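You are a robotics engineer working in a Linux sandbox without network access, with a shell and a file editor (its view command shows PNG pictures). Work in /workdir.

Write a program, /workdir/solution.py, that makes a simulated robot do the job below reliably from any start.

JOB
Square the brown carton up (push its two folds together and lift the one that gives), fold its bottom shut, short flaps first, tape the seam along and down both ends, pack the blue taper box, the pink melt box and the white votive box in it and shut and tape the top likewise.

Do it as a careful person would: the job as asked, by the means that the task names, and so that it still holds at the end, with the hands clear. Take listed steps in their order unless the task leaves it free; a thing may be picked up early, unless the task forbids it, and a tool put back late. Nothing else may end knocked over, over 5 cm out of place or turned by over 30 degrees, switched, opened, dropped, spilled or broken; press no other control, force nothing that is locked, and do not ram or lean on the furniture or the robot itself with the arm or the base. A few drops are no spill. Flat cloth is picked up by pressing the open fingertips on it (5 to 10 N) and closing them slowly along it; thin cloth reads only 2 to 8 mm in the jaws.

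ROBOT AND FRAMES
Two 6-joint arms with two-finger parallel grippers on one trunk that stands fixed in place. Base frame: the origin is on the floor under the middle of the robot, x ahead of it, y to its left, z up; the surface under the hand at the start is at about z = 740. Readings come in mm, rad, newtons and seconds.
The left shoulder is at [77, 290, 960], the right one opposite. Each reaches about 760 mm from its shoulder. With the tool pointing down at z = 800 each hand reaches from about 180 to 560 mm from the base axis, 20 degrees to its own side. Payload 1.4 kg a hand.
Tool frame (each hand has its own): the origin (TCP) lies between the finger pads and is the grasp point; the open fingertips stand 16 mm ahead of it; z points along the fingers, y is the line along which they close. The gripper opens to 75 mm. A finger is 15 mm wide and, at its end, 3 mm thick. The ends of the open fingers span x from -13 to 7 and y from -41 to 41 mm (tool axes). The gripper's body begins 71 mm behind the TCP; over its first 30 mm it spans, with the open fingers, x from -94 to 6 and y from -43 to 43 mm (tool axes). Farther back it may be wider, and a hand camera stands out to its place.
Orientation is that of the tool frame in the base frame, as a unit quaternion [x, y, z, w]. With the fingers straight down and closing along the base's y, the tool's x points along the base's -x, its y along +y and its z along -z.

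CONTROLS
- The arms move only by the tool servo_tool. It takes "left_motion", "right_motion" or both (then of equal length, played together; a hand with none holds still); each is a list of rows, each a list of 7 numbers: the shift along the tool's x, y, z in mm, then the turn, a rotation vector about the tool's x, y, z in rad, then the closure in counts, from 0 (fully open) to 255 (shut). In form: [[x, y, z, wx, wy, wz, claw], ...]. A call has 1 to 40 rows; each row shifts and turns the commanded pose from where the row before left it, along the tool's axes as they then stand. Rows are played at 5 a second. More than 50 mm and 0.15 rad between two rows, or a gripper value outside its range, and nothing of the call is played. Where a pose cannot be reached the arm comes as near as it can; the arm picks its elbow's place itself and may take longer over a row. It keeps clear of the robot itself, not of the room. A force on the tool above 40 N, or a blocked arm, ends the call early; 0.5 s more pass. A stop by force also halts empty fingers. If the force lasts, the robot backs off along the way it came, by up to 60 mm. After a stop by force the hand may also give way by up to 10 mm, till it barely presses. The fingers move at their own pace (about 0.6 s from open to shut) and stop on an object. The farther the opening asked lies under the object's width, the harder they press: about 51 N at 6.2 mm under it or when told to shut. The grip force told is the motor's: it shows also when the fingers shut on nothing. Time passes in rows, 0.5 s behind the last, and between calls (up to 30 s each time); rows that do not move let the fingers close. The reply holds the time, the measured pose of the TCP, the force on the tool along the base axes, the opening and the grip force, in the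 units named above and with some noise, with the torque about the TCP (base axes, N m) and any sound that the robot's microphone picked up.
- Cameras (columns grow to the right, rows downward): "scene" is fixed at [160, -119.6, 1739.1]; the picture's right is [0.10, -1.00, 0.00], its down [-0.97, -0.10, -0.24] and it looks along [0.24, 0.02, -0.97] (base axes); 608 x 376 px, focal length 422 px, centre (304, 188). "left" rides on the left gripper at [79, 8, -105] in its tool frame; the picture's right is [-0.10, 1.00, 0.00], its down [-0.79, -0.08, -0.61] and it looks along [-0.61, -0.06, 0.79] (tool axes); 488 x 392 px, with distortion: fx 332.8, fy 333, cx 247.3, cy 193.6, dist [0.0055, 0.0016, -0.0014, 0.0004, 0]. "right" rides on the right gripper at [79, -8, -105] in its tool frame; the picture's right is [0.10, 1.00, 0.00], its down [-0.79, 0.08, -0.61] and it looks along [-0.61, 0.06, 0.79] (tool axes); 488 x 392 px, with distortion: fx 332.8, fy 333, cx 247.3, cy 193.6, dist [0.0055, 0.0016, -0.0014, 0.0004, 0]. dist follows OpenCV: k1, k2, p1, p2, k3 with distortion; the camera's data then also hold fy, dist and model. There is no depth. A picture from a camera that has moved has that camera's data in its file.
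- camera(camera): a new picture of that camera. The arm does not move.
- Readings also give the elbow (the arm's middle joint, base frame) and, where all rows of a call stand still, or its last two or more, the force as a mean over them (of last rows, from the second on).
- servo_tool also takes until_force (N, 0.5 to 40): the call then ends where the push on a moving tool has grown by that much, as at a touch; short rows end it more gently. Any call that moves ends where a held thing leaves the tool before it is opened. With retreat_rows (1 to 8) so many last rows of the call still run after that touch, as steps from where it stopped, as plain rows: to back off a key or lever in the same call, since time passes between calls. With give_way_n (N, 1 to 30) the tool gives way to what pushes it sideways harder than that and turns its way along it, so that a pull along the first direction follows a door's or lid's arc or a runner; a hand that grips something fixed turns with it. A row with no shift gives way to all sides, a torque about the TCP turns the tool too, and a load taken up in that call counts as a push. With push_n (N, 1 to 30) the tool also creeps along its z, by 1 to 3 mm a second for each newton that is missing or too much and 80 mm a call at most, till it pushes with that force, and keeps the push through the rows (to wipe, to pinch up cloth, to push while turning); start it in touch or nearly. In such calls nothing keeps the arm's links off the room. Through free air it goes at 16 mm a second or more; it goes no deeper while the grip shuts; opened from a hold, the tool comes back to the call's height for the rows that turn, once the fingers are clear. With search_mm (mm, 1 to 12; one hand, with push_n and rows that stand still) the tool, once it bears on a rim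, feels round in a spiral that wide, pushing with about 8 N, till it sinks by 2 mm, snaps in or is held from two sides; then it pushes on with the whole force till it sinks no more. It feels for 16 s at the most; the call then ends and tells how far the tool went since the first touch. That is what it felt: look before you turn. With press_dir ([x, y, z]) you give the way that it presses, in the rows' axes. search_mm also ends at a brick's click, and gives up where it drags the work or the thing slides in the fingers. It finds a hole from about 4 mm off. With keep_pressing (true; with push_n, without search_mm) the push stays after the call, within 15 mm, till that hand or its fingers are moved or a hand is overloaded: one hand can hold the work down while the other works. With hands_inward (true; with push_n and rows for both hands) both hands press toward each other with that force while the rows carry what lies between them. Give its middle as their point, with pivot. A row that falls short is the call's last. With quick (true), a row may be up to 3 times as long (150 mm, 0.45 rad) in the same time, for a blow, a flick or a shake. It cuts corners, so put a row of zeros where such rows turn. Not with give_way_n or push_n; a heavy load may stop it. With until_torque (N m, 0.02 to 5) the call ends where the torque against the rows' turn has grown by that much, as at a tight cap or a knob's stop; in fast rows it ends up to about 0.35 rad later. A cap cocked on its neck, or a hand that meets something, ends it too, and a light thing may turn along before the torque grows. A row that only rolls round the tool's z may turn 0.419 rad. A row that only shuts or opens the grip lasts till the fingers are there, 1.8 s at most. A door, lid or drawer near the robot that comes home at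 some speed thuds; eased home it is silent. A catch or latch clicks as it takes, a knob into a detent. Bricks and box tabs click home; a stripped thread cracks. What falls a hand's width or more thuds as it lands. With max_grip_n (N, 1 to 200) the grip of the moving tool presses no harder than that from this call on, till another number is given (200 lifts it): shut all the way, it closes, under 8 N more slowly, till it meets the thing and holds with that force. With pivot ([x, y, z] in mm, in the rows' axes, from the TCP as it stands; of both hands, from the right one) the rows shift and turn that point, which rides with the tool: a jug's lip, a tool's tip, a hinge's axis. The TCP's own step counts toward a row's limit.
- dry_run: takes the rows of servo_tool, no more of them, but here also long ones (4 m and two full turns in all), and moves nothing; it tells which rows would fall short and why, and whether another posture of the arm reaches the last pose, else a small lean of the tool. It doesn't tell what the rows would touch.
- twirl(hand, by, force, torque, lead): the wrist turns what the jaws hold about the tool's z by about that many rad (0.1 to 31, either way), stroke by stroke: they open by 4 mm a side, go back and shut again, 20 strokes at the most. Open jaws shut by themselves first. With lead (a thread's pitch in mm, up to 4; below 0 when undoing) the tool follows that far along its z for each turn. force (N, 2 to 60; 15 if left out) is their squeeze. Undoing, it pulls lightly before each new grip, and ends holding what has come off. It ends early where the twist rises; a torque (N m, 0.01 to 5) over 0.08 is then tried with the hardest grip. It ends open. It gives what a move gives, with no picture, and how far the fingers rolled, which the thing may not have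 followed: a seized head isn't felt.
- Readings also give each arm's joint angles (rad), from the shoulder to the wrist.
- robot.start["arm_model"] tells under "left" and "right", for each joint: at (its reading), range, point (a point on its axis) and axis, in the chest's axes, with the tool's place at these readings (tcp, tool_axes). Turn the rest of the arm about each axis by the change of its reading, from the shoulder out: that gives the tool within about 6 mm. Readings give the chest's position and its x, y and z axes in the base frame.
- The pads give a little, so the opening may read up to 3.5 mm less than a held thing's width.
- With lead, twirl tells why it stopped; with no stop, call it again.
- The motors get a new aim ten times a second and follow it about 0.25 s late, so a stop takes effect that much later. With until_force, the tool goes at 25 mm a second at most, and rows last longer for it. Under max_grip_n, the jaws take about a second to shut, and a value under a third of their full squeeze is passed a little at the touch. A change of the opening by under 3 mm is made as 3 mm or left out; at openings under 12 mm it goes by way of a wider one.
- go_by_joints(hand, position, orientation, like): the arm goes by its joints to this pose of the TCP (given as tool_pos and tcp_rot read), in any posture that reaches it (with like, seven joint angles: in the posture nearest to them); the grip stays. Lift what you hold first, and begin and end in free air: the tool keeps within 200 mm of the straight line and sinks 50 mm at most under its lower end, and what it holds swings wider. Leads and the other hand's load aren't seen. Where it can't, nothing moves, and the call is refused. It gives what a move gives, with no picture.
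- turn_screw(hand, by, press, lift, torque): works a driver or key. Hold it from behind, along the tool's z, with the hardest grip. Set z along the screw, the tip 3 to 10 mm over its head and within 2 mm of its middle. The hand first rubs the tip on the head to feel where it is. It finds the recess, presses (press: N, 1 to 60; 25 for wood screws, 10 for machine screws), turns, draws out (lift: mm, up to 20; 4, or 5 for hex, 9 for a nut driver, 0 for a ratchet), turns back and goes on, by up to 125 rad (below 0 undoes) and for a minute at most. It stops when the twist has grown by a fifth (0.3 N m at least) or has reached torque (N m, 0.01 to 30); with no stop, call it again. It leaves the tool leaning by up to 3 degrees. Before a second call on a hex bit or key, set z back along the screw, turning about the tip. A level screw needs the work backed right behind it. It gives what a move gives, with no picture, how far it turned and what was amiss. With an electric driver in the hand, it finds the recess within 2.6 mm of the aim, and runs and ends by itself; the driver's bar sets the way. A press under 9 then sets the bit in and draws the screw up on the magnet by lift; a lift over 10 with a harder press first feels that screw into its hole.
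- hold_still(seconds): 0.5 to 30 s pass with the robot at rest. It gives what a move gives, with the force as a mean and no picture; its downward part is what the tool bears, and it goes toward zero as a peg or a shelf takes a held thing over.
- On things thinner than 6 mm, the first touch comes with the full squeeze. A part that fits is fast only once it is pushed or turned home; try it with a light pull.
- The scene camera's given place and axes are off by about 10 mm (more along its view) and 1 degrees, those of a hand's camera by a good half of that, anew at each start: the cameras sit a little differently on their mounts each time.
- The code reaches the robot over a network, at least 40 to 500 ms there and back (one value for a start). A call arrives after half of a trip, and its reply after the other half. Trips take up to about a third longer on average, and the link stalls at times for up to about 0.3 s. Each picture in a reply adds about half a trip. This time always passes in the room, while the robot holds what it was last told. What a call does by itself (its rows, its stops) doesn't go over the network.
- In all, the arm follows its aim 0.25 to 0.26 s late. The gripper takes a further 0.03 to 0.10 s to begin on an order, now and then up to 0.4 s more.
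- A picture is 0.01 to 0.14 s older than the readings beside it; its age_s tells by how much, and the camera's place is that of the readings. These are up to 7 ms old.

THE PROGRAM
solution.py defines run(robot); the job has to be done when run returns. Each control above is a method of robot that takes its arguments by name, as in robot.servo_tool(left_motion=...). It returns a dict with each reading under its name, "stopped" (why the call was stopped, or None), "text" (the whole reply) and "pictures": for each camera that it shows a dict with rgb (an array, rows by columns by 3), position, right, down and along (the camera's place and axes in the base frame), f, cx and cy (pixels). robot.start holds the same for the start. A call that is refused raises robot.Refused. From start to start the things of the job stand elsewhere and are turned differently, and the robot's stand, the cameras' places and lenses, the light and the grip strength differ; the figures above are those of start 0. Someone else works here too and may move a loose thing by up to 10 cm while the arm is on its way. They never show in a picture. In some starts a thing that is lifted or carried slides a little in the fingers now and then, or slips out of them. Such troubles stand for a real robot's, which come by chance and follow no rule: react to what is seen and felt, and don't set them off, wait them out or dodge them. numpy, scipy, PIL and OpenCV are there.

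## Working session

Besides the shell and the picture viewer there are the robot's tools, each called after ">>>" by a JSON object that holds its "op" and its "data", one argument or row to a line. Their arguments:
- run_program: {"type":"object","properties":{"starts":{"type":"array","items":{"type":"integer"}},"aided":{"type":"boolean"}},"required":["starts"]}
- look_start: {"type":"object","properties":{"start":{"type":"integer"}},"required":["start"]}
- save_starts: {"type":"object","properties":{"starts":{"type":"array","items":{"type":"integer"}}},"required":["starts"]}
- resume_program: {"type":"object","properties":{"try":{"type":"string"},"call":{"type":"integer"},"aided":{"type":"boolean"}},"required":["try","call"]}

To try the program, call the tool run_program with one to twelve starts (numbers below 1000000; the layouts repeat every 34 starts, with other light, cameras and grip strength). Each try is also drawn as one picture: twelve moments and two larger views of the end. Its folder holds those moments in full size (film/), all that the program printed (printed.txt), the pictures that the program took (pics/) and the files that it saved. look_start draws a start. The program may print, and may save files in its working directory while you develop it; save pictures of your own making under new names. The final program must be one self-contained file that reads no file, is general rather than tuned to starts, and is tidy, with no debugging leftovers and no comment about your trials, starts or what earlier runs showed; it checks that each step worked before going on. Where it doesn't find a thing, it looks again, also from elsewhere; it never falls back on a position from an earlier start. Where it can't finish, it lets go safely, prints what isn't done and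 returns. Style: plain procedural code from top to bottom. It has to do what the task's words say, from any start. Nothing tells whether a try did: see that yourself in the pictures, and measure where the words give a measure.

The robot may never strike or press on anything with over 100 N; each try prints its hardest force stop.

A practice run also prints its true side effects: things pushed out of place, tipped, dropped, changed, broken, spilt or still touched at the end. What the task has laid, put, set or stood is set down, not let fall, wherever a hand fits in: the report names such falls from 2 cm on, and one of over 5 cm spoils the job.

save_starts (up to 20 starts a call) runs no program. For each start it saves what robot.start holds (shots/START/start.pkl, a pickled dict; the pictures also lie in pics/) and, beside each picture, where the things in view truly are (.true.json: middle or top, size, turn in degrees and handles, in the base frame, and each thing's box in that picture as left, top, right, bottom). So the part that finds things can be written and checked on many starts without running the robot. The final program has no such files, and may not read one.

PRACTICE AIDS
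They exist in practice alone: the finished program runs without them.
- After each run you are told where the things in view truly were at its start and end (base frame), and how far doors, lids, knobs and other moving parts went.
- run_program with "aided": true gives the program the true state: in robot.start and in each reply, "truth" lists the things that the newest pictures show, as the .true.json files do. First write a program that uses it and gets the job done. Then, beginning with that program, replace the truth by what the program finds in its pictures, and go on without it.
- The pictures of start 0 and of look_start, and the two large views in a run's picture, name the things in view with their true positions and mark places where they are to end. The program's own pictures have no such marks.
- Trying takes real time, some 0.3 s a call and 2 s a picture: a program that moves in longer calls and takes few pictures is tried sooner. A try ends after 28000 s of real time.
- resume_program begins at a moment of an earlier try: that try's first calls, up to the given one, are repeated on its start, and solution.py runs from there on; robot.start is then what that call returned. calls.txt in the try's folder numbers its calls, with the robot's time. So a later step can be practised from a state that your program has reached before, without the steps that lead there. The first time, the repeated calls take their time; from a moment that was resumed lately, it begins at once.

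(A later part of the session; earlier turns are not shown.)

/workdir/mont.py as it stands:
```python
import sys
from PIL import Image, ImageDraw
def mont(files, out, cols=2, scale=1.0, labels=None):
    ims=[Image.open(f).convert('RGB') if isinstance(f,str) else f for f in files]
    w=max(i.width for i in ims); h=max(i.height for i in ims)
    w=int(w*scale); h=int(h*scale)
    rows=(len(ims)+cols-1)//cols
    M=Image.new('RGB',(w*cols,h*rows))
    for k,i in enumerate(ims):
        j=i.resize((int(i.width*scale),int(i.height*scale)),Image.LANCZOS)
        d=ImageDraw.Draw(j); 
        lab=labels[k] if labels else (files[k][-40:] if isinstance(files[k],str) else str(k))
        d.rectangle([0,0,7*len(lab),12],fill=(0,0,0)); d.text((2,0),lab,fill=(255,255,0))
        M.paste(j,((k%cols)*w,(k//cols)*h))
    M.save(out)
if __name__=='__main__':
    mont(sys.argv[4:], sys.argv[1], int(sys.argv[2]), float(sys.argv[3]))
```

```bash
cd /workdir && cat src/c_steps.py
```

```text
# ---------------------------------------------------------------- the carton

LENGTH, WIDTH, DEPTH, FLAP, BOARD = 210.0, 150.0, 101.0, 75.0, 3.5


def sides(carton):
    """Directions along the standing carton (toward the left arm) and across it (toward the robot)."""
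    return heading(carton['yaw']), heading(carton['yaw'] + 90)


def hinge(carton, name):
    """Middle of an upper flap's crease and the way in which the flap folds."""
    along, across = sides(carton)
    sign = 1 if name.startswith('near') else -1
    top = vec(*carton['middle'][:2], carton['rim'])
    if name.endswith('end'):
        return top + along * sign * LENGTH / 2 - Z * BOARD, -sign * heading(carton['yaw'] + carton['shear'])
    return top + heading(carton['yaw'] + 90 + carton['shear']) * sign * WIDTH / 2, -sign * across


def drag_flat(flat, middle, yaw):
    """Slides the flat carton with a fingertip of each hand pressing on it."""
    def spot(hand, share):
        turned = flat['yaw'] + wrap(yaw - flat['yaw']) * share
        return flat['middle'] + (middle - flat['middle']) * share + about(Z, turned) @ spots[hand]

    def touch(hand, share, height, force=None, offset=0):
        point = spot(hand, share) + Z * height + offset
        out = heading(bearing(point - shoulder(hand)))
        return way(point, nearest(hand, point, frame(-Z, -out)), force, 0)

    across = about(Z, -(flat['yaw'] + wrap(yaw - flat['yaw']) / 2)) @ Y
    across = across * min(125 / max(abs(across[0]), 1e-3), 100 / max(abs(across[1]), 1e-3))
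    spots = dict(left=across, right=-across)
    for hand in HANDS:
        travel(hand, touch(hand, 0, 50))
    move({hand: [touch(hand, 0, 14)] for hand in HANDS}, tries=1)
    play({hand: [touch(hand, 0, 9, -Z * 3), touch(hand, 0, 9, -Z * 8)] for hand in HANDS}, shift=5)
    lag = {hand: level(place(hand)) - level(spot(hand, 0)) for hand in HANDS}
    for shares in ((0.25, 0.5), (0.75, 1), (1,), (1,)):
        missing = {hand: level(spot(hand, shares[-1]) + lag[hand]) - level(place(hand)) for hand in HANDS}
        if shares == (1,) and max(map(norm, missing.values())) < 8:
            break
        for hand in HANDS:
            adopt(hand, [Z])
        play({hand: [touch(hand, share, 9, unit(missing[hand]) * 2.5 - Z * 8, lag[hand]) for share in shares] for hand in HANDS}, shift=12)
    for hand in HANDS:
        adopt(hand, [Z])
    tips = {hand: place(hand) + Z * 45 for hand in HANDS}
    play({hand: [way(tips[hand], nearest(hand, tips[hand], pose(hand)[1]))] for hand in HANDS}, shift=15)
    park()


def pin_lower_layer(flat):
    """Stands the left fingertip on the lower flap, where it outreaches the upper one or that has risen from it."""
    right, ahead = heading(flat['yaw']), heading(flat['yaw'] + 90)
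    tilt = 38 if flat['open'] > 17 else 30
    pin = frame(right * sin(14) - Z * cos(tilt) + ahead * sin(tilt), ahead * 0.42 - right)
    edge = flat['middle'] - right * 60 - ahead * (DEPTH / 2 + FLAP)
    if flat['open'] > 17:
        travel('left', way(edge - ahead * 25 + Z * 50, pin, gap=0))
        move(dict(left=[way(edge + ahead * 6 + Z * 20, pin)]), tries=2)
        play(dict(left=[way(edge + ahead * 13 + Z * 3.5, pin, -Z * force) for force in (2, 7, 14)]), shift=6)
        return edge + ahead * 13 + Z * 3.5, pin

    spot = flat['middle'] - right * 50 + ahead * 45
    down = nearest('right', spot + Z * 45, frame(-Z - right * 0.45, right))
    travel('right', way(spot + Z * 75, down, gap=0))
    travel('left', way(edge - ahead * 20 + Z * 50, pin, gap=0))
    move(dict(left=[way(edge - ahead * 20 + Z * 17, pin)], right=[way(spot + Z * 18, down)]), tries=1)
    foot = edge - ahead * 20 + Z * 3
    play(dict(left=[way(foot, pin, -Z * force) for force in (3, 8, 12)],
              right=[way(spot + Z * 9, down, -Z * force) for force in (3, 10, 19)]), shift=6)
    pressed = place('left')[2]
    play(dict(left=[way(foot, pin, -Z * 4), way(foot, pin, -Z * 1.5)]))
    edge[2] = place('left')[2]
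    adopt('left', [Z])
    play(dict(left=[way(edge - ahead * 6, pin, -Z), way(edge, pin, ahead * 3.5 - Z / 2)]), shift=4)
    edge = edge + ahead * ((place('left') - edge) @ ahead)
    for attempt in range(4):
        adopt('left', [ahead])
        play(dict(left=[way(edge + Z * 7 + ahead * 4, pin, ahead * 3.5 + Z)]), shift=3)
        if place('left')[2] - edge[2] > 5:
            break
    play(dict(left=[way(edge + Z * 5 + ahead * 6, pin, ahead * 4)]), shift=5)
    seat = edge + Z * 3.5 + ahead * 6
    play(dict(left=[way(seat, pin, ahead * push - Z * force) for push, force in ((4, 2), (4.5, 5), (4, 8), (2.5, 14))]), shift=3)
    print('    dz', place('left')[2] - pressed)
    lift_off('right', 40)
    return (seat, pin) if 1.5 < place('left')[2] - pressed < 6.5 else None


def square_up(flat):
    """Holds the lower layer down with a fingertip, pushes the far fold toward the other and lifts it."""
    right, ahead = heading(flat['yaw']), heading(flat['yaw'] + 90)
    crease = flat['middle'] + right * 35

    def fold(angle, force=0.0, out=0, up=0):
        radius = np.interp(angle, [0, 15, 45], [148, 148, 132]) + out
        lean = np.interp(angle, [0, 15, 60], [25, 25, 50])
        point = crease + right * radius * cos(angle) + Z * (radius * sin(angle) + up)
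        R = frame(-right * sin(lean) - Z * cos(lean), -ahead) @ about(Z, np.interp(angle, [75, 120], [0, -35]))
        return way(point - ahead * np.interp(angle, [15, 90], [55, 62]), R, -right * force, 0)

    def lift(*stations):
        for angle, force in stations:
            hold = way(seat, pin, ahead * 1.5 + right * min(angle / 15, 3) - Z * min(14 + angle / 6, 19))
            if not play(dict(right=[fold(angle, force)], left=[hold]), shift=7, rest=0):
                return False
        return place('left')[2] > foot[2] - 3.5 and norm(place('left') - foot) < 25

    def show(tag): print('    ', tag, ints(10 * (place('left') - foot)), ints(place('right')), end=''); state()
    seated = pin_lower_layer(flat)
    if seated:
        (seat, pin), foot = seated, place('left')
        first = flat['open'] - 4 if flat['open'] > 17 else 0
        travel('right', fold(first, out=22, up=45))
        move(dict(right=[fold(first, out=22, up=0 if first else 12)]), tries=1)
        if not first:
            play(dict(right=[fold(0, out=20, up=-2)]), shift=8)
            play(dict(right=[fold(0, 2, out=-4), fold(0, 4, out=-4)]), shift=6); show('touch')
            crease = crease + right * ((place('right') - crease) @ right - 148)
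            adopt('right', [right, Z])
            play(dict(right=[fold(*step) for step in ((0, 4.5), (4, 4.5), (8, 4.5), (16, 4))]), shift=6)
        reached = first
        for angles in ((25, 35), (45, 55), (65, 75), (85, 95), (105, 115, 125), (135, 143, 150)):
            if angles[-1] > first:
                good = lift(*[(angle, np.interp(angle, [25, 45], [3, 1.5])) for angle in angles if angle > first]); show(angles[-1])
                reached = angles[-1]
                if not good:
                    break
        play(dict(right=[fold(angle) for angle in range(reached, reached // 3, -10)]), shift=15)
        p, R = pose('right')
        move(dict(right=[(p + right * 20 + Z * 10, R), (p + right * 40 + Z * 30, R), (p + right * 60 + Z * 60, R)]), rest=0)
    p, R = pose('left')
    move(dict(left=[(p + Z * 12, R), (p + Z * 28 - ahead * 22, R), (p + Z * 90 - ahead * 28 - right * 60, R)]), rest=0)


def stand_up(edge, inward, middle, yaw, tall, camera):
    """Takes the lying carton by the edge of its upper flap and stands it with that flap on top.

    `inward` points from that edge into the carton; the flap ends on the carton's side toward `yaw`.
    """
    def hold(crease, azimuth, pitch, back=0, gap=None):
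        down = heading(azimuth) * cos(pitch) - Z * sin(pitch)
        side = heading(azimuth + 90 * camera)
        fingers = down * cos(30) - side * sin(30)
        return way(crease - down * 42 + side * 15 - fingers * back, frame(fingers, side), gap=gap, on=0 * TIP)

    start, azimuth = edge + inward * FLAP, bearing(inward)
    end = vec(*middle[:2], TABLE + tall) + heading(yaw) * (WIDTH / 2 + 2)
    travel('right', hold(start + Z * 10, azimuth, 26, 105, 75))
    move(dict(right=[hold(start - Z * 20, azimuth, 26, 70)]), tries=1)
    move(dict(right=[hold(start - Z * 16, azimuth, 26, 40), hold(start - Z * 8, azimuth, 26)]), tries=1)
    play(dict(right=[hold(start - Z * 4, azimuth, 26, gap=37), hold(start, azimuth, 26, gap=0)]), rest=4, max_grip_n=200)
    state('pinched')
    path = []
    for share, pitch, height in ((0.05, 40, 225), (0.2, 60, 248), (0.4, 85, tall + 49), (0.6, 96, tall + 24), (1, 96, tall + 14)):
        crease = level(start + (end - start) * share) + Z * height
        path.append(hold(crease, azimuth + wrap(yaw - azimuth) * share, pitch))
    play(dict(right=path), shift=20)
    play(dict(right=[hold(end, yaw, 92)]), shift=8)
    grip('right', 45)
    lift_off('right', 75)


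def carry(carton, middle, yaw):
    """Slides the open carton to another place, holding it by its near long flap."""
    def hold(share, up=0, gap=None):
        turned = carton['yaw'] + wrap(yaw - carton['yaw']) * share
        point = (level(carton['middle'] + (middle - carton['middle']) * share) + heading(turned + 90) * (WIDTH / 2 + 2)
                 + Z * (carton['rim'] - TABLE + 48 + up))
        return way(point, nearest('right', point, frame(-Z, heading(turned)), 0 * TIP), gap=gap, on=0 * TIP)

    travel('right', hold(0, 65, 56), tries=1)
    move(dict(right=[hold(0)]), tries=1)
    if grip('right', 0) > 1:
        move(dict(right=[hold(0.5, 2), hold(1, 2)]), tries=1, shift=15)
    grip('right', 40)
    lift_off('right', 75)


def quarter_turn(point, yaw, goal):
    """Nips the carton's long walls between the fingertips of both hands and tips its top toward the robot.

    The point between the fingertips goes from `point` to `goal`.
    """
    def nip(share, up, pitch, out=0, force=0):
        along = heading(yaw + (172 - yaw) * share)
        middle = level(point + (goal - point) * share) + Z * up
        back = Z * sin(pitch) + along * cos(pitch)
        ways = {}
        for hand, outward in (('left', np.cross(along, Z)), ('right', np.cross(Z, along))):
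            tip = middle + outward * (WIDTH / 2 + BOARD + 3 + out)
            R = frame(-outward * cos(30) - back * sin(30), back)
            ways[hand] = way(tip, nearest(hand, tip, R, margin=10) if share < 1 else R, -outward * force + Z * force / 16, 30)
        return ways

    def path(*stations):
        return {hand: [nip(*station)[hand] for station in stations] for hand in HANDS}

    def show(tag): snap('scene'); print(ints(place('left')), ints(place('right')), ints(LINK['now']['left_ft_force']), ints(LINK['now']['right_ft_force']), end=''); state(tag)
    first, last = point[2] - TABLE, goal[2] - TABLE
    for hand in HANDS:
        travel(hand, nip(0, first + 25, 90, 35)[hand])
    move(path((0, first, 90, 12)), tries=1); show('at')
    play(path((0, first, 90, 0, 2), (0, first, 90, 0, 9)), shift=5); show('nipped')
    for station in ((0.5, first + 2, 95), (1, first + 4, 100), (1, 150, 95), (1, 160, 70), (1, 160, 45), (1, 145, 22), (1, last + 20, 20), (1, last - 4, 20)):
        play(path((*station, 0, 9)), shift=8, turn=0.07); show(str(station))
    play(path((1, last, 20)), shift=5)
    move(path((1, last + 10, 30, 25)), shift=10); show('free')


def lift_off(hand, rise):
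    """Raises the hand straight up."""
    point, R = place(hand), pose(hand)[1]
    move({hand: [way(point + Z * up, nearest(hand, point + Z * up, R)) for up in (rise / 3, rise * 2 / 3, rise)]})


RAMP = vec(-25, 0, -3)   # on the sloping back of the shut fingers


def fold_flap(hand, carton, name):
    """Presses a standing flap over by its edge with the sloping back of the fingers, then flat with their tips."""
    crease, inward = hinge(carton, name)
    short = name.endswith('end')
    if not short:
        crease = crease + sides(carton)[0] * 25

    def at(point, tilt, force=None, on=RAMP):
        return way(point, nearest(hand, point, frame(-Z * cos(tilt) - inward * sin(tilt), -inward), on), force, 0, on)

    def edge(angle):
        return crease + inward * (76 * sin(angle) - 2 * cos(angle)) + Z * (76 * cos(angle) + 2 * sin(angle))

    tilt = 37 if short else 33
    travel(hand, at(edge(0) - inward * 8 + Z * 34, tilt))
    move({hand: [at(edge(0) - inward * 8 + Z * 10, tilt)]}, tries=1)
    for angle, push, press in ((0, 1, 4), (14, 2, 8), (28, 2, 8), (42, 2, 8), (56, 1, 8), (70, 0, 9)):
        move({hand: [at(edge(angle), tilt, inward * push - Z * press)]}, shift=8)
    tip = level(place(hand)) + Z * (crease[2] - TABLE)
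    for up, lean, press in ((8, 5, 10), (0, 11, 11), (-10, 17, 10), (-16, 22, 8))[:4 if short else 2]:
        adopt(hand, [Z])
        play({hand: [at(tip + Z * up, tilt - lean, -Z * press, TIP)]}, shift=8)
    move({hand: [at(tip + Z * 15 - inward * 5, 20, -Z * 2, TIP), at(tip + Z * 45 - inward * 12, 20, None, TIP),
                 at(tip + Z * 105 - inward * 15, 15, None, TIP)]}, shift=10, rest=0)


def crease_flap(carton, name):
    """Squeezes a half-folded short flap toward the inside of its wall, so that it stays down."""
    crease, inward = hinge(carton, name)
    across = unit(np.cross(Z, inward))
    across = across * np.sign(across @ sides(carton)[1])

    def at(outer, gap, up, press=0):
        point = crease + inward * (gap / 2 - outer) + across * 22 + Z * up
        return way(point, nearest('right', point, frame(across * 0.08 - Z, across)), -Z * press, gap)

    travel('right', at(15, 58, 95))
    move(dict(right=[at(15, 58, 50)]), tries=1)
    for step in ((15, 58, 28, 2), (15, 58, 8, 6), (14, 57, -12, 7), (9, 50, -30, 6), (6, 44, -44, 4)):
        adopt('right', [Z])
        play(dict(right=[at(*step)]), shift=8)
    for gap in (34, 24):
        adopt('right', [Z])
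        play(dict(right=[at(5, gap, -46, 3)]), rest=3, max_grip_n=25)
    move(dict(right=[at(6, 36, -44, 2), at(8, 44, -30, 1), at(10, 50, -10), at(12, 52, 30), at(12, 52, 100)]), shift=10, rest=0)


def hold_shut(carton):
    """Presses both long flaps flat with the left fingers astride the seam, and keeps them so."""
    along = sides(carton)[0]
    point = vec(*carton['middle'][:2], carton['rim']) + along * 55
    R = frame(-along * sin(35) - Z * cos(35), along)
    travel('left', way(point + Z * 100, R, gap=75))
    move(dict(left=[way(point + Z * 60, R)]), tries=2)
    for height, gap, force in ((42, 70, 4), (30, 58, 10), (18, 46, 12), (8, 40, 13), (4, 40, 15)):
        move(dict(left=[way(point + Z * height, R, -Z * force, gap)]), shift=8, rest=2)


# ---------------------------------------------------------------- the tape gun
# Its frame: origin in the roller, x along the handle toward the roller, y toward the roll of tape.

def on_handle(back, tilt, camera, up=0):
    """Where the tool holds the handle, in the gun's frame; camera is 1 for the camera toward the roller."""
    return vec(-back, 35, up), frame(vec(sin(tilt), 0, -cos(tilt)), camera * vec(cos(tilt), 0, sin(tilt)))


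def holding(gun, grasp, back=0, gap=None):
    R = gun[1] @ grasp[1]
    return way(gun[0] + gun[1] @ grasp[0] - R[:, 2] * back, R, gap=gap, on=0 * TIP)


def shift_gun(gun, goal):
    """Lays the gun down in another pose."""
    grasp = on_handle(205, 0, -1)
    travel('right', holding(gun, grasp, 75, 60))
    move(dict(right=[holding(gun, grasp)]), tries=2)
    grip('right', 0)
    play(dict(right=[holding(gun, grasp, 22), holding(goal, grasp, 22)]))
    play(dict(right=[holding(goal, grasp)]), shift=10)
    grip('right', 60)
    lift_off('right', 90)


def take_gun(gun):
    grasp = on_handle(210, 20, 1, 6)
    travel('right', holding(gun, grasp, 90, 60))
    move(dict(right=[holding(gun, grasp)]), tries=2)
    grip('right', 0)
    inside = [(*(grasp[1].T @ (vec(x, y, 0) - grasp[0])), r) for x, y, r in ((-280, 35, 22), (-109, 62, 60), (-50, 20, 32), (0, 0, 28))]
    HAND['right'].update(load=(Z * 4, np.array(inside[1][:3])), held=inside)
    p, R = holding(gun, grasp)[:2]
    play(dict(right=[(p + Z * 90, R)]))
    return grasp


def lay_gun(gun, grasp):
    p, R = holding(gun, grasp)[:2]
    travel('right', (p + Z * 70, R))
    move(dict(right=[(p + Z * 15, R)]), tries=1)
    HAND['right'].update(load=None, held=[])
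    play(dict(right=[(p, R)]), shift=6)
    grip('right', 60)
    move(dict(right=[holding(gun, grasp, 90)]))


def tape_seam(carton, grasp, only=False):
    """Rolls tape up the far end, along the seam and down the near end, and cuts it."""
    along, across = sides(carton)
    top = vec(*carton['middle'][:2], carton['rim'] + BOARD / 2)
    roller = grasp[1].T @ -grasp[0]
    wall, deck = LENGTH / 2 + 14.5, 13.0

    def at(ahead, up, slope, push=0.0, press=0.0):
        nose = -(along * cos(slope) + Z * sin(slope))
        R = frame(np.cross(nose, Z * cos(slope) - along * sin(slope)), nose) @ grasp[1]
        return way(top + along * ahead + Z * up, R, along * push - Z * press, on=roller)

    def roll(*stations):
        for station in stations:
            adopt('right', [along, Z], roller)
            play(dict(right=[at(*station)]), shift=6, turn=0.05)
            P = place('right', roller) - top; print('   #%d' % DEV['n'], station, ints((P @ along, P @ across, P[2])))

    if only: return at, roll
    travel('right', at(-wall - 40, -20, 86))
    move(dict(right=[at(-wall - 14, -55, 86)]), tries=2)
    snap('left')
    roll((-wall, -55, 86, 1), (-wall, -55, 86, 4.5), (-wall, -35, 86, 4.5, -1), (-wall, -17, 86, 4.5, -1), (-wall - 3, -8, 85), (-wall - 3, 22, 80))
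    move(dict(right=[at(-80, 22, 76)]), shift=8)
    roll((-80, deck, 76, 0, 2), (-80, deck, 76, 0, 5), (-60, deck, 78, 1, 5), (-40, deck, 78, 1, 5))
    snap('left'); state('half')
    point, R = place('left'), pose('left')[1]
    move(dict(left=[way(point, R), way(point + Z * 25 + along * 10, R, gap=0)]), shift=10)
    point = top + along * 45 - across * 58
    R = nearest('left', point, frame(-0.45 * along + 0.5 * across - 0.7 * Z, along))
    move(dict(left=[way(point + Z * 25, R), way(point + Z * 6, R)]), tries=1)
    play(dict(left=[way(point, R, -Z * 4)]))
    adopt('left', [Z])
    play(dict(left=[way(point, R, -Z * force) for force in (9, 14, 18)]))
    state('steady')
    roll(*[(ahead, deck, slope, 0, 5) for ahead, slope in ((-15, 75), (15, 70), (45, 62), (70, 52), (88, 43))])
    snap('left', 'scene'); state('end of top')
    roll((92, 22, 40))
    for station in ((wall + 14, 22, 38), (wall + 14, -10, 38), (wall + 10, -45, 38)):
        move(dict(right=[at(*station)]), shift=8); snap('left')
    state('before wall')
    roll((wall, -45, 38, -2), (wall, -45, 38, -4.5)); snap('left', 'scene'); state('pressed')
    return at, roll
```

```bash
cd /workdir && cat src/dev.py src/dev2.py body.py body_main.py mk.sh
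```

```text
# ======== dev harness
import pickle, glob, os, json, time, sys
np.set_printoptions(precision=1, suppress=True, linewidth=170)
DEV = dict(n=0, states={}, truth={}, seen={}, loud=0)
def ints(v): return '(' + ','.join('%d' % round(a) for a in v) + ')'
def notes(r):
    return ' | '.join(l for l in r['text'].split('\n') if l and not l.startswith(('stops so far', 'left_', 'right_', 'time_s', 'chest', 'left joints', 'right joints', 'truth')))
def _truth(r):
    if isinstance(r.get('truth'), list):
        DEV['seen'] = {t['name']: t for t in r['truth']}; DEV['truth'].update(DEV['seen'])
def keep():
    DEV['states'][DEV['n']] = pickle.dumps((HAND, ROOM, {k: v for k, v in LINK['now'].items() if k not in ('pictures', 'arm_model')}, DEV['truth']))
def dump():
    keep(); pickle.dump(dict(states=DEV['states'], arm=ARM), open('states.pkl', 'wb')); json.dump(DEV.get('marks', []), open('marks.json', 'w'))
_call = call
def call(control, **kw):
    if 'before' in DEV and DEV['before'] != DEV['n']: pass
    r = _call(control, **kw); DEV['n'] += 1; _truth(r)
    if control != 'camera' and notes(r): print('   #%d' % DEV['n'], notes(r)[:200])
    return r
_play = play
def play(ways, *a, **kw):
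    if not DEV.get('inmove'): keep()
    ok = _play(ways, *a, **kw); keep()
    if DEV['loud']:
        out = '#%d' % DEV['n']
        for h in ways:
            q, Q = pose(h); p, R = ways[h][-1][:2]
            out += ' %s %s e%s r%s F%s w%.0f' % (h[0].upper(), ints(p + R @ TIP), ints(q + Q @ TIP - p - R @ TIP), ints(np.degrees(rotvec(Q @ R.T))), ints(LINK['now'][h + '_ft_force']), opening(h))
        print(out, end=''); state()
    return ok
def state(tag=''):
    out = ' ' + (tag and '#%d %ds %s' % (DEV['n'], LINK['now']['time_s'], tag))
    for k, t in sorted(DEV['seen'].items()):
        if k == 'brown carton': out += ' root%s y%d t%d' % (ints(t['centre']), t['yaw'], t['tilt'])
        elif k.startswith('brown carton') and 'now' in t and abs(t['now']) > 2.5 and 'back wall' not in k: out += ' %s=%d' % (''.join(w[0] for w in k.split()[2:]), t['now'])
        elif 'gun' in k and DEV.get('gun') or ' box' in k and DEV.get('boxes'): out += ' %s%s y%d t%d' % (k[0].upper(), ints(t['centre']), t['yaw'], t['tilt'])
    print(out); keep()
def sig(r): return [round(r['time_s'], 1)] + [round(v) for v in [*r['left_tool_pos'], *r['right_tool_pos']]]
def mark(name):
    call('hold_still', seconds=0.5); DEV.setdefault('marks', []).append((name, DEV['n'], sig(LINK['now']))); state('== ' + name)
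def stages(robot, *steps, first=None, last=None):
    at = None
    if robot.start.get('time_s', 0) > 0:
        me = np.array(sig(robot.start)); best = None
        for f in sorted(glob.glob('/workdir/runs/*/marks.json'))[-150:]:
            for name, n, s in json.load(open(f)):
                d = np.abs(me - s) @ ([5] + [1] * 6)
                if best is None or d < best[0]: best = d, f.split('/')[-2], name, n
        print('resumed', best); begin(robot, best[1], best[3]); at = best[2]
    else: begin(robot)
    at = first or at
    for step in steps:
        if at and step.__name__ != at: continue
        if not at: mark(step.__name__)
        at = None; step(); dump()
        if step.__name__ == last: break
    mark(steps[steps.index(step) + 1].__name__ if step is not steps[-1] else 'end')
def begin(robot, run=None, n=0):
    LINK.update(robot=robot, now=robot.start); DEV['n'] = n
    if run:
        old = pickle.load(open(glob.glob('/workdir/runs/%s*' % run)[0] + '/states.pkl', 'rb'))
        ARM.update(old['arm']); DEV['states'] = {k: v for k, v in old['states'].items() if k <= n}
        if n not in DEV['states']: print('WARNING: state of call', max(DEV['states']))
        hand, room, now, DEV['truth'] = pickle.loads(DEV['states'][max(DEV['states'])]); HAND.update(hand); ROOM.update(room)
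        if 'left_tool_pos' not in robot.start: LINK['now'] = now
    else: load_arms(robot.start)
    _truth(robot.start)
def run(robot):
    import traceback
    try: body(robot)
    except Exception: print(" <- ".join("%s:%d" % (f.name, f.lineno) for f in traceback.extract_tb(sys.exc_info()[2])[::-1]), repr(sys.exc_info()[1]))
    dump()
def snap(*names):
    for n in names: call('camera', camera=n)
    keep()
def ang(n): return DEV['truth'].get('brown carton ' + n, {}).get('now')
def true_shear(): return ang('left wall') if 'brown carton left wall' in DEV['seen'] else ang('right wall') if 'brown carton right wall' in DEV['seen'] else 180 - (ang('back wall') or 178)
def true_carton():
    t = DEV['truth']['brown carton']; e = heading(t['yaw']); phi = true_shear(); r = vec(*t['centre'])
    up = r[2] < 830
    d = about(Z, -phi if up else phi) @ e; k = np.cross(Z, e) * (-1 if up else 1)
    c = r + d * 75 + k * 1.75
    yaw = 135 + wrap(t['yaw'] - 135, 180)
    return dict(middle=level(c), yaw=yaw, shear=wrap(bearing(d) - yaw - 90, 180), rim=r[2] + 50.5)
def true_gun():
    t = DEV['truth']['green tape gun']
    return vec(*t['centre']) + about(Z, t['yaw']) @ vec(141, -52, 0), about(Z, t['yaw'])
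def true_flat():
    t = DEV['truth']['brown carton']
    return dict(middle=level(vec(*t['centre']) + heading(t['yaw']) * 75), yaw=t['yaw'], open=true_shear())
def true_lying():
    t = DEV['truth']['brown carton']; e = heading(t['yaw']); a = np.cross(Z, e); phi = true_shear()
    return vec(*t['centre']) + Z * (3.5 + 150 * sin(phi)) + e * 150 * cos(phi) - a * 125.5, a
def standing():
    c = true_carton(); ROOM['blocks'] = [(c['middle'], heading(c['yaw']), (118, 88), c['rim'] + 77)]; return c
if os.environ.get('MOCK'):
    def true_lying(): return vec(315, -45, 893), X
    def true_carton(): return dict(middle=vec(*DEV.get('mc', (450, -120)), 740), yaw=DEV.get('me', 145), shear=0, rim=916 if not ROOM.get('upright') else 843)
def whole(h,q,gap=None):
    P,r=balls(h,q,gap); pts=forward(h,q)[2]
    return np.vstack([P,[pts[1]+(pts[2]-pts[1])*t for t in (0,0.33,0.66,1)]]),np.r_[r,[50]*4]
def apart(A,B): return (np.linalg.norm(A[0][:,None]-B[0][None],axis=2)-A[1][:,None]-B[1][None]).min()
def margin(h,q):
    rng=ARM[h]['range']; return np.degrees(np.minimum(q-rng[:,0]-[0,0,0.35,0,0,0],rng[:,1]-q)).min()
def shelf(h,q):
    P,r=balls(h,q); out=np.column_stack([P[:,0]-160,P[:,2]-870])
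    return (np.linalg.norm(np.maximum(out,0),axis=1)+np.minimum(out.max(axis=1),0)-r).min()
if os.environ.get('MOCK'):
    _plan=plan
    def plan(ways,*a):
        st=_plan(ways,*a); n=len(next(iter(st.values()))); worst=[1e3,1e3,1e3]
        for i in range(1,n):
            q={h:(st[h][i]['q'] if h in st else HAND[h]['q']) for h in HANDS}
            worst=np.minimum(worst,[apart(whole('left',q['left']),whole('right',q['right'])),min(shelf(h,q[h]) for h in st),min(margin(h,q[h]) for h in st)])
        if worst[0]<25 or worst[1]<10 or worst[2]<3:
            import traceback
            print('CHECK #%d'%DEV['n'],'apart %d shelf %d margin %d'%tuple(worst),[('%s:%d'%(f.name,f.lineno)) for f in traceback.extract_stack() if f.name not in('play','move','plan','travel')][-1])
        return st
def peek(hand, target, frm, dist=260):
    """camera of hand looks at target from direction frm"""
    cam = vec(79, 8 if hand == 'left' else -8, -105); look = unit(vec(-0.61, 0, 0.79)); best = None
    for roll in range(0, 360, 30):
        z = -unit(frm); C = frame(z, np.cross(z, Z) + 1e-3 * X) @ about(Z, roll); R = C @ frame(look, X).T
        p = target + unit(frm) * dist - R @ cam; q = posture(hand, p, R)
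        if q is not None and clearance(hand, q) > 15 and (best is None or margin(hand, q) > best[0]): best = margin(hand, q), p, R
    if best is None: return print('no peek')
    travel(hand, best[1:]); snap(hand)
def body(robot):
    begin(robot, '069', 290); DEV.update(mc=(483, -90), me=173)
    def trial(tag, tilt, gap, force, roll=0, up=100, shift=8, built=False):
        snap('scene'); c = true_carton(); along = heading(c['yaw'] if c['yaw'] > 90 else 172)
        ROOM['blocks'] = [(c['middle'], along, (110, 80), 920)]
        def nip(up, out=0, force=0):
            ways = {}
            for hand, outward in (('left', np.cross(along, Z)), ('right', np.cross(Z, along))):
                tip = c['middle'] + Z * up + outward * (WIDTH / 2 + BOARD + 3 + out)
                back = unit(Z + along * 0.4) if tilt < 20 else Z
                R = frame(-outward * cos(tilt) - back * sin(tilt), Z * cos(roll) + along * sin(roll))
                ways[hand] = [way(tip, R, -outward * force, gap)]
            return ways
        def show(t): snap('scene'); print('  ', t, ints(place('left')), ints(place('right')), ints(LINK['now']['left_ft_force']), ints(LINK['now']['right_ft_force']), ints(DEV['truth']['brown carton']['centre']), DEV['truth']['brown carton']['tilt'])
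        print(tag)
        for hand in HANDS: travel(hand, nip(up + 10, 30)[hand][0])
        move(nip(up, 10), tries=1)
        play(nip(up, 0, 2), shift=5); play(nip(up, 0, force), shift=5); show('nipped')
        play(nip(up + 20, 0, force), shift=shift); show('+20')
        play(nip(up + 40, 0, force), shift=shift); show('+40')
        call('hold_still', seconds=2); show('wait')
        play(nip(up, 0, force), shift=shift); show('0')
        play(nip(up, 0, 0), shift=5); move(nip(up + 10, 30))
    trial('slow', 30, 30, 9, shift=2)
    trial('tilt12 shut', 12, 0, 9)
    trial('tilt45', 45, 30, 9)
    trial('tilt30 14N', 30, 50, 14)
    park()
def body(robot):
    CX = 420; DEV.update(mc=(CX, -85), me=125); MOCK = os.environ.get('MOCK')
    TC, TE = (435, -100), 143
    def s_drag():
        park(); snap('scene'); drag_flat(true_flat(), vec(470, -135, 740), -93); snap('scene')
    def s_square():
        for attempt in range(3):
            square_up(true_flat() if not MOCK else dict(middle=vec(470,-135,740),yaw=-93,open=attempt*25))
            flat = true_flat(); ROOM['blocks'] = [(flat['middle'] + Y * 75, Y, (140, 130), 900)]
            park(); snap('scene'); state('squared')
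            if true_shear() > 75: break
    def s_stand():
        stand_up(*true_lying(), vec(CX, -85, 740), 125 + 90, 176, -1); snap('scene'); standing(); park(); snap('scene')
    def s_short():
        for name in ('near end', 'far end'):
            fold_flap('right', standing(), name); snap('right'); state(name)
            crease_flap(standing(), name); park(); snap('scene'); state('creased')
    def s_long():
        carry(standing(), vec(*TC, 740), TE); DEV.update(mc=TC, me=TE); park(); snap('scene'); state('carried')
        for name in ('far side', 'near side'):
            fold_flap('left', standing(), name); park(); snap('scene'); state(name)
    def s_hold():
        DEV.update(mc=TC, me=TE); hold_shut(standing())
    def s_gun():
        c = true_carton(); ROOM['blocks'] = [(c['middle'], heading(c['yaw']), (110, 80), c['rim'] + 5)]
        gun = vec(462, -443, 769) + about(Z, 6) @ vec(141, -52, 0), about(Z, 6); ROOM['home'] = gun
        roll = vec(425, -415, 769); G = about(Z, 68); goal = roll - G @ vec(-109, 62, 0), G
        shift_gun(gun, goal); snap('right'); DEV['gun'] = 1; state('gun')
        if 'green tape gun' in DEV['seen'] and not MOCK: goal = true_gun()
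        ROOM['gun'] = goal; ROOM['grasp'] = take_gun(goal); snap('right'); state('taken')
    def s_tape():
        DEV.update(mc=TC, me=TE); ROOM['carton'] = true_carton()
        tape_seam(ROOM['carton'], ROOM['grasp'])
    def end():
        c = ROOM['carton']; along, across = sides(c); p, R = pose('right')
        move(dict(right=[(p + along * 25, R), (p + along * 25 + Z * 100, R)]), shift=10); lift_off('left', 60); snap('scene')
        park('left'); lay_gun(ROOM['gun'], ROOM['grasp']); park(); snap('scene')
        top = vec(*c['middle'][:2], c['rim'])
        peek('left', top + along * 105 - Z * 30, along + Z * 0.8 - across * 0.3); park()
        peek('right', top - along * 105 - Z * 30, -along + Z * 0.9 + across * 0.6); park()
    stages(robot, s_drag, s_square, s_stand, s_short, s_long, s_hold, s_gun, s_tape, end)
cat src/a_motion.py $(ls src/b_*.py 2>/dev/null) src/c_steps.py $(ls src/d_*.py 2>/dev/null) src/dev.py src/dev2.py body.py > solution.py && if [ -n "$1" ]; then python mock.py "$@" | grep -E 'MOCK|Trouble|Error|CHECK' | cut -c1-220 | tail -${T:-24}; fi
```

```bash
cd /workdir && cat runs/069_start28/printed.txt | cut -c1-220; cat runs/068_start28/printed.txt | cut -c1-220 | tail -40; ls runs/069_start28 runs/069_start28/film; cat off.py tr.py; cat mock.py
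```

```text
(466,-39,819) (365,-198,833) (6,-1,-2) (0,-2,2) #239 532s at root(460,-56,866) y148 t90 bbf=90 fbf=90 lbf=90 rbf=90 rw=89
(467,-59,845) (374,-189,836) (0,8,1) (-7,-7,2) #241 534s nipped root(462,-51,867) y152 t90 bbf=90 fbf=90 lbf=90 rbf=90 rw=89
(457,-31,826) (406,-180,842) (12,5,-4) (-5,-6,2) #243 537s (0.5, np.float64(95.0), 95) root(470,-31,866) y161 t88 bbf=90 fbf=90 lbf=90 rbf=90 rw=89
(457,-11,828) (439,-168,845) (8,6,-3) (-5,-5,2) #245 539s (1, np.float64(97.0), 100) root(474,-10,866) y172 t88 bbf=90 fbf=90 lbf=90 rbf=90 rw=89
(459,-10,884) (435,-167,890) (6,6,-3) (3,-8,-3) #247 541s (1, 150, 95) root(474,-10,866) y172 t90 bbf=89 fbf=90 lbf=90 rbf=90 rw=89
(458,-10,895) (434,-166,902) (7,8,-3) (3,-10,-1) #249 544s (1, 160, 70) root(474,-10,866) y172 t90 bbf=89 fbf=90 lbf=90 rbf=90 rw=89
(458,-10,895) (433,-166,901) (5,7,-1) (0,-10,0) #251 547s (1, 160, 45) root(474,-10,866) y172 t90 bbf=89 fbf=90 lbf=90 rbf=90 rw=89
(459,-10,899) (432,-166,890) (0,9,5) (-1,-9,4) #253 549s (1, 145, 22) root(475,-10,866) y172 t90 bbf=89 fbf=90 lbf=90 rbf=90 rw=89
(463,-11,899) (437,-167,888) (-5,12,8) (-6,-9,8) #255 551s (1, np.float64(128.0), 20) root(479,-10,866) y172 t90 bbf=89 fbf=90 lbf=89 rbf=89 rw=89
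(467,-12,880) (440,-168,866) (-2,10,8) (-4,-9,7) #257 553s (1, np.float64(104.0), 20) root(483,-11,866) y172 t90 bbf=89 fbf=90 lbf=89 rbf=89 rw=89
(461,19,839) (436,-196,853) (2,-2,-4) (-1,2,-3) #260 556s free root(483,-12,866) y172 t90 bbf=89 fbf=90 lbf=89 rbf=89 rw=89
 #261 558s == lying root(483,-12,866) y172 t90 bbf=89 fbf=90 lbf=89 rbf=89 rw=89
(463,4,846) (436,-182,847) (3,0,-1) (-2,2,0) #266 568s at root(483,-12,866) y172 t90 bbf=89 fbf=90 lbf=89 rbf=89 rw=89
(459,-12,847) (437,-169,845) (5,7,-2) (2,-9,-3) #268 570s nipped root(482,-13,866) y172 t90 bbf=89 fbf=90 lbf=89 rbf=89 rw=89
(463,-13,864) (439,-169,853) (-4,8,2) (-7,-6,2) #270 571s (0.5, np.float64(110.0), 95) root(483,-13,870) y172 t91 bbf=89 fbf=90 lbf=89 rbf=89 rw=89
(463,-13,866) (440,-169,856) (-5,7,2) (-7,-6,1) #272 573s (1, np.float64(112.0), 100) root(483,-13,872) y172 t92 bbf=89 fbf=90 lbf=89 rbf=89 rw=89
(461,-12,889) (438,-168,887) (8,8,-2) (3,-9,-2) #274 575s (1, 150, 95) root(483,-12,869) y172 t91 bbf=89 fbf=90 lbf=89 rbf=89 rw=89
(460,-11,897) (439,-169,899) (7,7,-2) (3,-11,-2) #276 578s (1, 160, 70) root(482,-12,866) y172 t90 bbf=89 fbf=90 lbf=89 rbf=89 rw=89
(460,-12,897) (437,-168,900) (4,8,-2) (0,-9,1) #278 581s (1, 160, 45) root(482,-12,866) y172 t90 bbf=89 fbf=90 lbf=89 rbf=89 rw=89
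(459,-11,904) (437,-168,890) (1,9,6) (-1,-9,4) #280 583s (1, 145, 22) root(484,-12,866) y173 t90 bbf=89 fbf=90 lbf=89 rbf=89 rw=89
(465,-14,885) (445,-171,868) (-2,9,8) (-3,-9,7) #282 586s (1, np.float64(107.0), 20) root(491,-14,866) y173 t90 bbf=89 fbf=90 lbf=89 rbf=89 rw=89
(466,-14,860) (445,-171,845) (-2,10,9) (-4,-9,7) #284 588s (1, np.float64(83.0), 20) root(492,-15,866) y173 t90 bbf=89 fbf=90 lbf=89 rbf=89 rw=89
(461,18,818) (439,-196,834) (0,-2,-4) (-1,3,-3) #287 591s free root(492,-14,866) y173 t90 bbf=89 fbf=90 lbf=89 rbf=89 rw=89
 #290 601s == turned root(492,-14,866) y173 t90
(423,-27,815) (376,-167,824) (10,7,-2) (-6,-9,1) #242 537s (25, 81, 0.5) root(454,-31,867) y159 t90 bbf=90 fbf=90 lbf=90 rbf=90 rw=89
(415,-10,820) (393,-157,824) (7,9,-3) (-4,-10,1) #244 539s (25, 82) root(446,-12,872) y168 t92 bbf=90 fbf=90 lbf=90 rbf=90 rw=89
(412,-15,863) (370,-155,831) (8,7,0) (4,-11,-4) #246 541s (35, 105) root(441,-33,909) y162 t105 bbf=89 fbf=90 lbf=90 rbf=90 rw=89
(410,-9,858) (383,-155,880) (1,8,-3) (-1,-6,-4) #248 543s (35, 130) root(441,-6,892) y169 t86 bbf=89 fbf=90 rbf=90 rw=89
(432,-19,917) (407,-163,891) (-6,11,2) (-8,-6,-1) #250 546s (10, 153) root(472,-21,922) y179 t99 bbf=89 fbf=90 rbf=90 rw=89
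(464,-19,895) (437,-166,899) (-8,10,0) (-7,-6,-1) #252 548s (-20, 156) root(504,-21,894) y169 t89 bbf=89 fbf=90 ltf=3 rbf=90 rw=89
(442,-15,866) (425,-161,899) (10,6,-2) (4,-10,0) #254 550s (-5, 155) root(497,-20,853) y34 t81 lw=89 rw=89
(420,-11,917) (392,-157,898) (9,5,2) (5,-9,-1) #256 552s (25, 162) root(466,-12,864) y-18 t93 bbf=89 fbf=90 ftf=3 lbf=89 lw=89 rw=89
(431,-26,919) (412,-150,920) (-8,3,0) (-6,1,0) #258 554s (5, 166) root(486,-6,792) y-9 t90 bbf=89 fbf=90 lbf=89 lw=89 rbf=89 rw=89
(467,-39,910) (446,-150,909) (-5,2,0) (-7,1,0) #260 557s (-30, 163) root(489,-1,792) y-12 t90 bbf=89 fbf=90 lbf=89 lw=89 rbf=89 rw=89
(486,-46,904) (473,-152,892) (-10,3,1) (-4,-1,1) #262 559s (-50, 150) root(491,3,792) y-13 t90 bbf=89 fbf=90 lbf=89 lw=89 rbf=89 rw=89
(484,-52,904) (462,-151,869) (5,-1,14) (1,-1,2) #264 561s (-45, 125) root(491,3,792) y-13 t90 bbf=89 fbf=90 ftf=5 lbf=89 lw=89 rbf=89 rw=89
(485,-49,902) (444,-151,842) (5,-2,22) (4,0,-2) #266 565s (-25, 98) root(491,3,792) y-13 t89 bbf=89 fbf=90 ftf=3 lbf=89 lw=89 rbf=89 rw=89
 #271 577s == turned root(503,-23,792) y10 t90
runs/069_start28:
calls.txt
film
film.png
marks.json
pics
printed.txt
solution.py
states.pkl

runs/069_start28/film:
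00_518s.png
01_535s.png
02_539s.png
03_547s.png
04_552s.png
05_557s.png
06_570s.png
07_574s.png
08_579s.png
09_586s.png
10_591s.png
11_601s.png
"""offline use of the sources"""
import pickle,glob,os

for f in sorted(glob.glob('/workdir/src/[a-d]_*.py'))+['/workdir/src/dev.py','/workdir/src/dev2.py']: exec(open(f).read())
class Rb: start=pickle.load(open('/workdir/shots/18/start.pkl','rb'))
begin(Rb)
def states(run): return pickle.load(open(glob.glob('/workdir/runs/%s*'%run)[0]+'/states.pkl','rb'))['states']
def at_call(run,n):
    st=states(run); H,room,now,DEV['truth']=pickle.loads(st[max(k for k in st if k<=n)]); DEV['seen']=DEV['truth']
    HAND.update(H); ROOM.update(room); LINK['now']=now
"""tr.py RUN first last : hands and carton per call"""
import sys
exec(open('off.py').read())
st=states(sys.argv[1])
for k in sorted(st):
    if int(sys.argv[2])<=k<=int(sys.argv[3]):
        H,room,now,T=pickle.loads(st[k]); LINK['now']=now; HAND.update(H); DEV['truth']=DEV['seen']=T
        out='#%d'%k
        for h in (sys.argv[4:] or HANDS):
            g=H[h]['goal']; out+=' %s%s e%s F%s w%d'%(h[0].upper(),ints(place(h)),ints(place(h)-g[0]-g[1]@TIP),ints(now[h+'_ft_force']),opening(h))
        print(out,end=''); state()
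"""mock.py START | RUN CALL : runs solution.py on a kinematic stand-in (no physics)."""
import sys,glob,pickle,os,runpy,numpy as np,kin,lay,traceback
from scipy.spatial.transform import Rotation as Rot
class Mock:
    class Refused(Exception): pass
    def __init__(s,start,run=None,n=0):
        s.M,s.start=kin.load(start); s.q={h:s.M[h]['at'].copy() for h in s.M}; s.truth=list(lay.things(start).values()); s.t=0; s.claw={h:0 for h in s.M}
        s.pics=s.start['pictures']
        if run:
            st=pickle.load(open(run+'/states.pkl','rb'))['states']; H,room,now,truth=pickle.loads(st[max(k for k in st if k<=n)])
            s.q={h:H[h]['q'] for h in H}; s.cmd={h:H[h]['aim'] for h in H}; s.claw={h:H[h]['claw'] for h in H}
            s.truth=[dict(v,name=k) for k,v in truth.items()]
            s.t=now['time_s']; s.start=s.reply(); s.start.update({k:now[k] for k in ('left_tool_pos','right_tool_pos')})
        else:
            s.cmd={h:kin.fk(s.M[h],s.q[h])[:2] for h in s.M}; s.start=dict(s.start,truth=s.truth)
    def reply(s):
        r=dict(time_s=s.t,stopped=None,text='',pictures={},truth=s.truth)
        for h in s.M:
            p,R=kin.fk(s.M[h],s.q[h])[:2]
            r.update({h+'_tool_pos':p.tolist(),h+'_tcp_rot':Rot.from_matrix(R).as_quat().tolist(),h+'_ft_force':[0,0,0],h+'_moment':[0,0,0],h+'_gripper_width':75-s.claw[h]/255*75,h+'_finger_force':0,h+'_joint angles':np.insert(s.q[h],2,0).tolist()})
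        return r
    def servo_tool(s,**kw):
        LAG=np.radians([0.4,1.0,1.05,1.3,1.0,0.85])
        for h in s.M:
            rows=kw.get(h+'_motion') or []
            assert len(rows)<=40
            for r in rows:
                assert np.linalg.norm(r[:3])<=50 and np.linalg.norm(r[3:6])<=0.15 and 0<=r[6]<=255,r
                p,R=s.cmd[h]; s.cmd[h]=(p+R@r[:3],R@Rot.from_rotvec(r[3:6]).as_matrix()); s.claw[h]=r[6]
                q,e=kin.ik(s.M[h],*s.cmd[h],s.q[h])
                if e>3: print('MOCK: out of reach',h,s.cmd[h][0],e)
                s.q[h]=np.clip(s.q[h],q-LAG,q+LAG)
        s.t+=0.8+0.2*max(len(kw.get(h+'_motion') or []) for h in s.M)
        return s.reply()
    def hold_still(s,seconds): s.t+=seconds; return s.reply()
    def camera(s,camera): return dict(pictures={camera:s.pics[camera]},text='',truth=s.truth)
if len(sys.argv)>2:
    run=glob.glob('/workdir/runs/%s*'%sys.argv[1])[0]; r=Mock(int(run.split('start')[1])%34,run,int(sys.argv[2]))
else: r=Mock(int(sys.argv[1]))
os.makedirs('/tmp/mock',exist_ok=True); os.chdir('/tmp/mock'); os.environ['MOCK']='1'
runpy.run_path('/workdir/solution.py')['run'](r); print('MOCK END, time %.0f'%r.t)
```

```bash
cd /workdir && python mont.py view/m.png 3 0.8 runs/069_start28/film/0{2,3,6,7,8,9}_*.png && cat runs/069_start28/calls.txt | tail -30 | cut -c1-200
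```

```text
261 558.0 s hold_still
262 561.9 s servo_tool
263 565.3 s servo_tool
264 566.8 s servo_tool
265 568.1 s servo_tool
266 568.3 s camera
267 570.2 s servo_tool
268 570.4 s camera
269 571.9 s servo_tool
270 572.1 s camera
271 573.5 s servo_tool
272 573.8 s camera
273 575.8 s servo_tool
274 576.0 s camera
275 578.6 s servo_tool
276 578.8 s camera
277 581.3 s servo_tool
278 581.5 s camera
279 583.8 s servo_tool
280 584.1 s camera
281 586.1 s servo_tool
282 586.4 s camera
283 588.3 s servo_tool
284 588.5 s camera
285 589.7 s servo_tool
286 591.2 s servo_tool
287 591.5 s camera
288 599.9 s servo_tool
289 600.0 s camera
290 601.4 s hold_still
```

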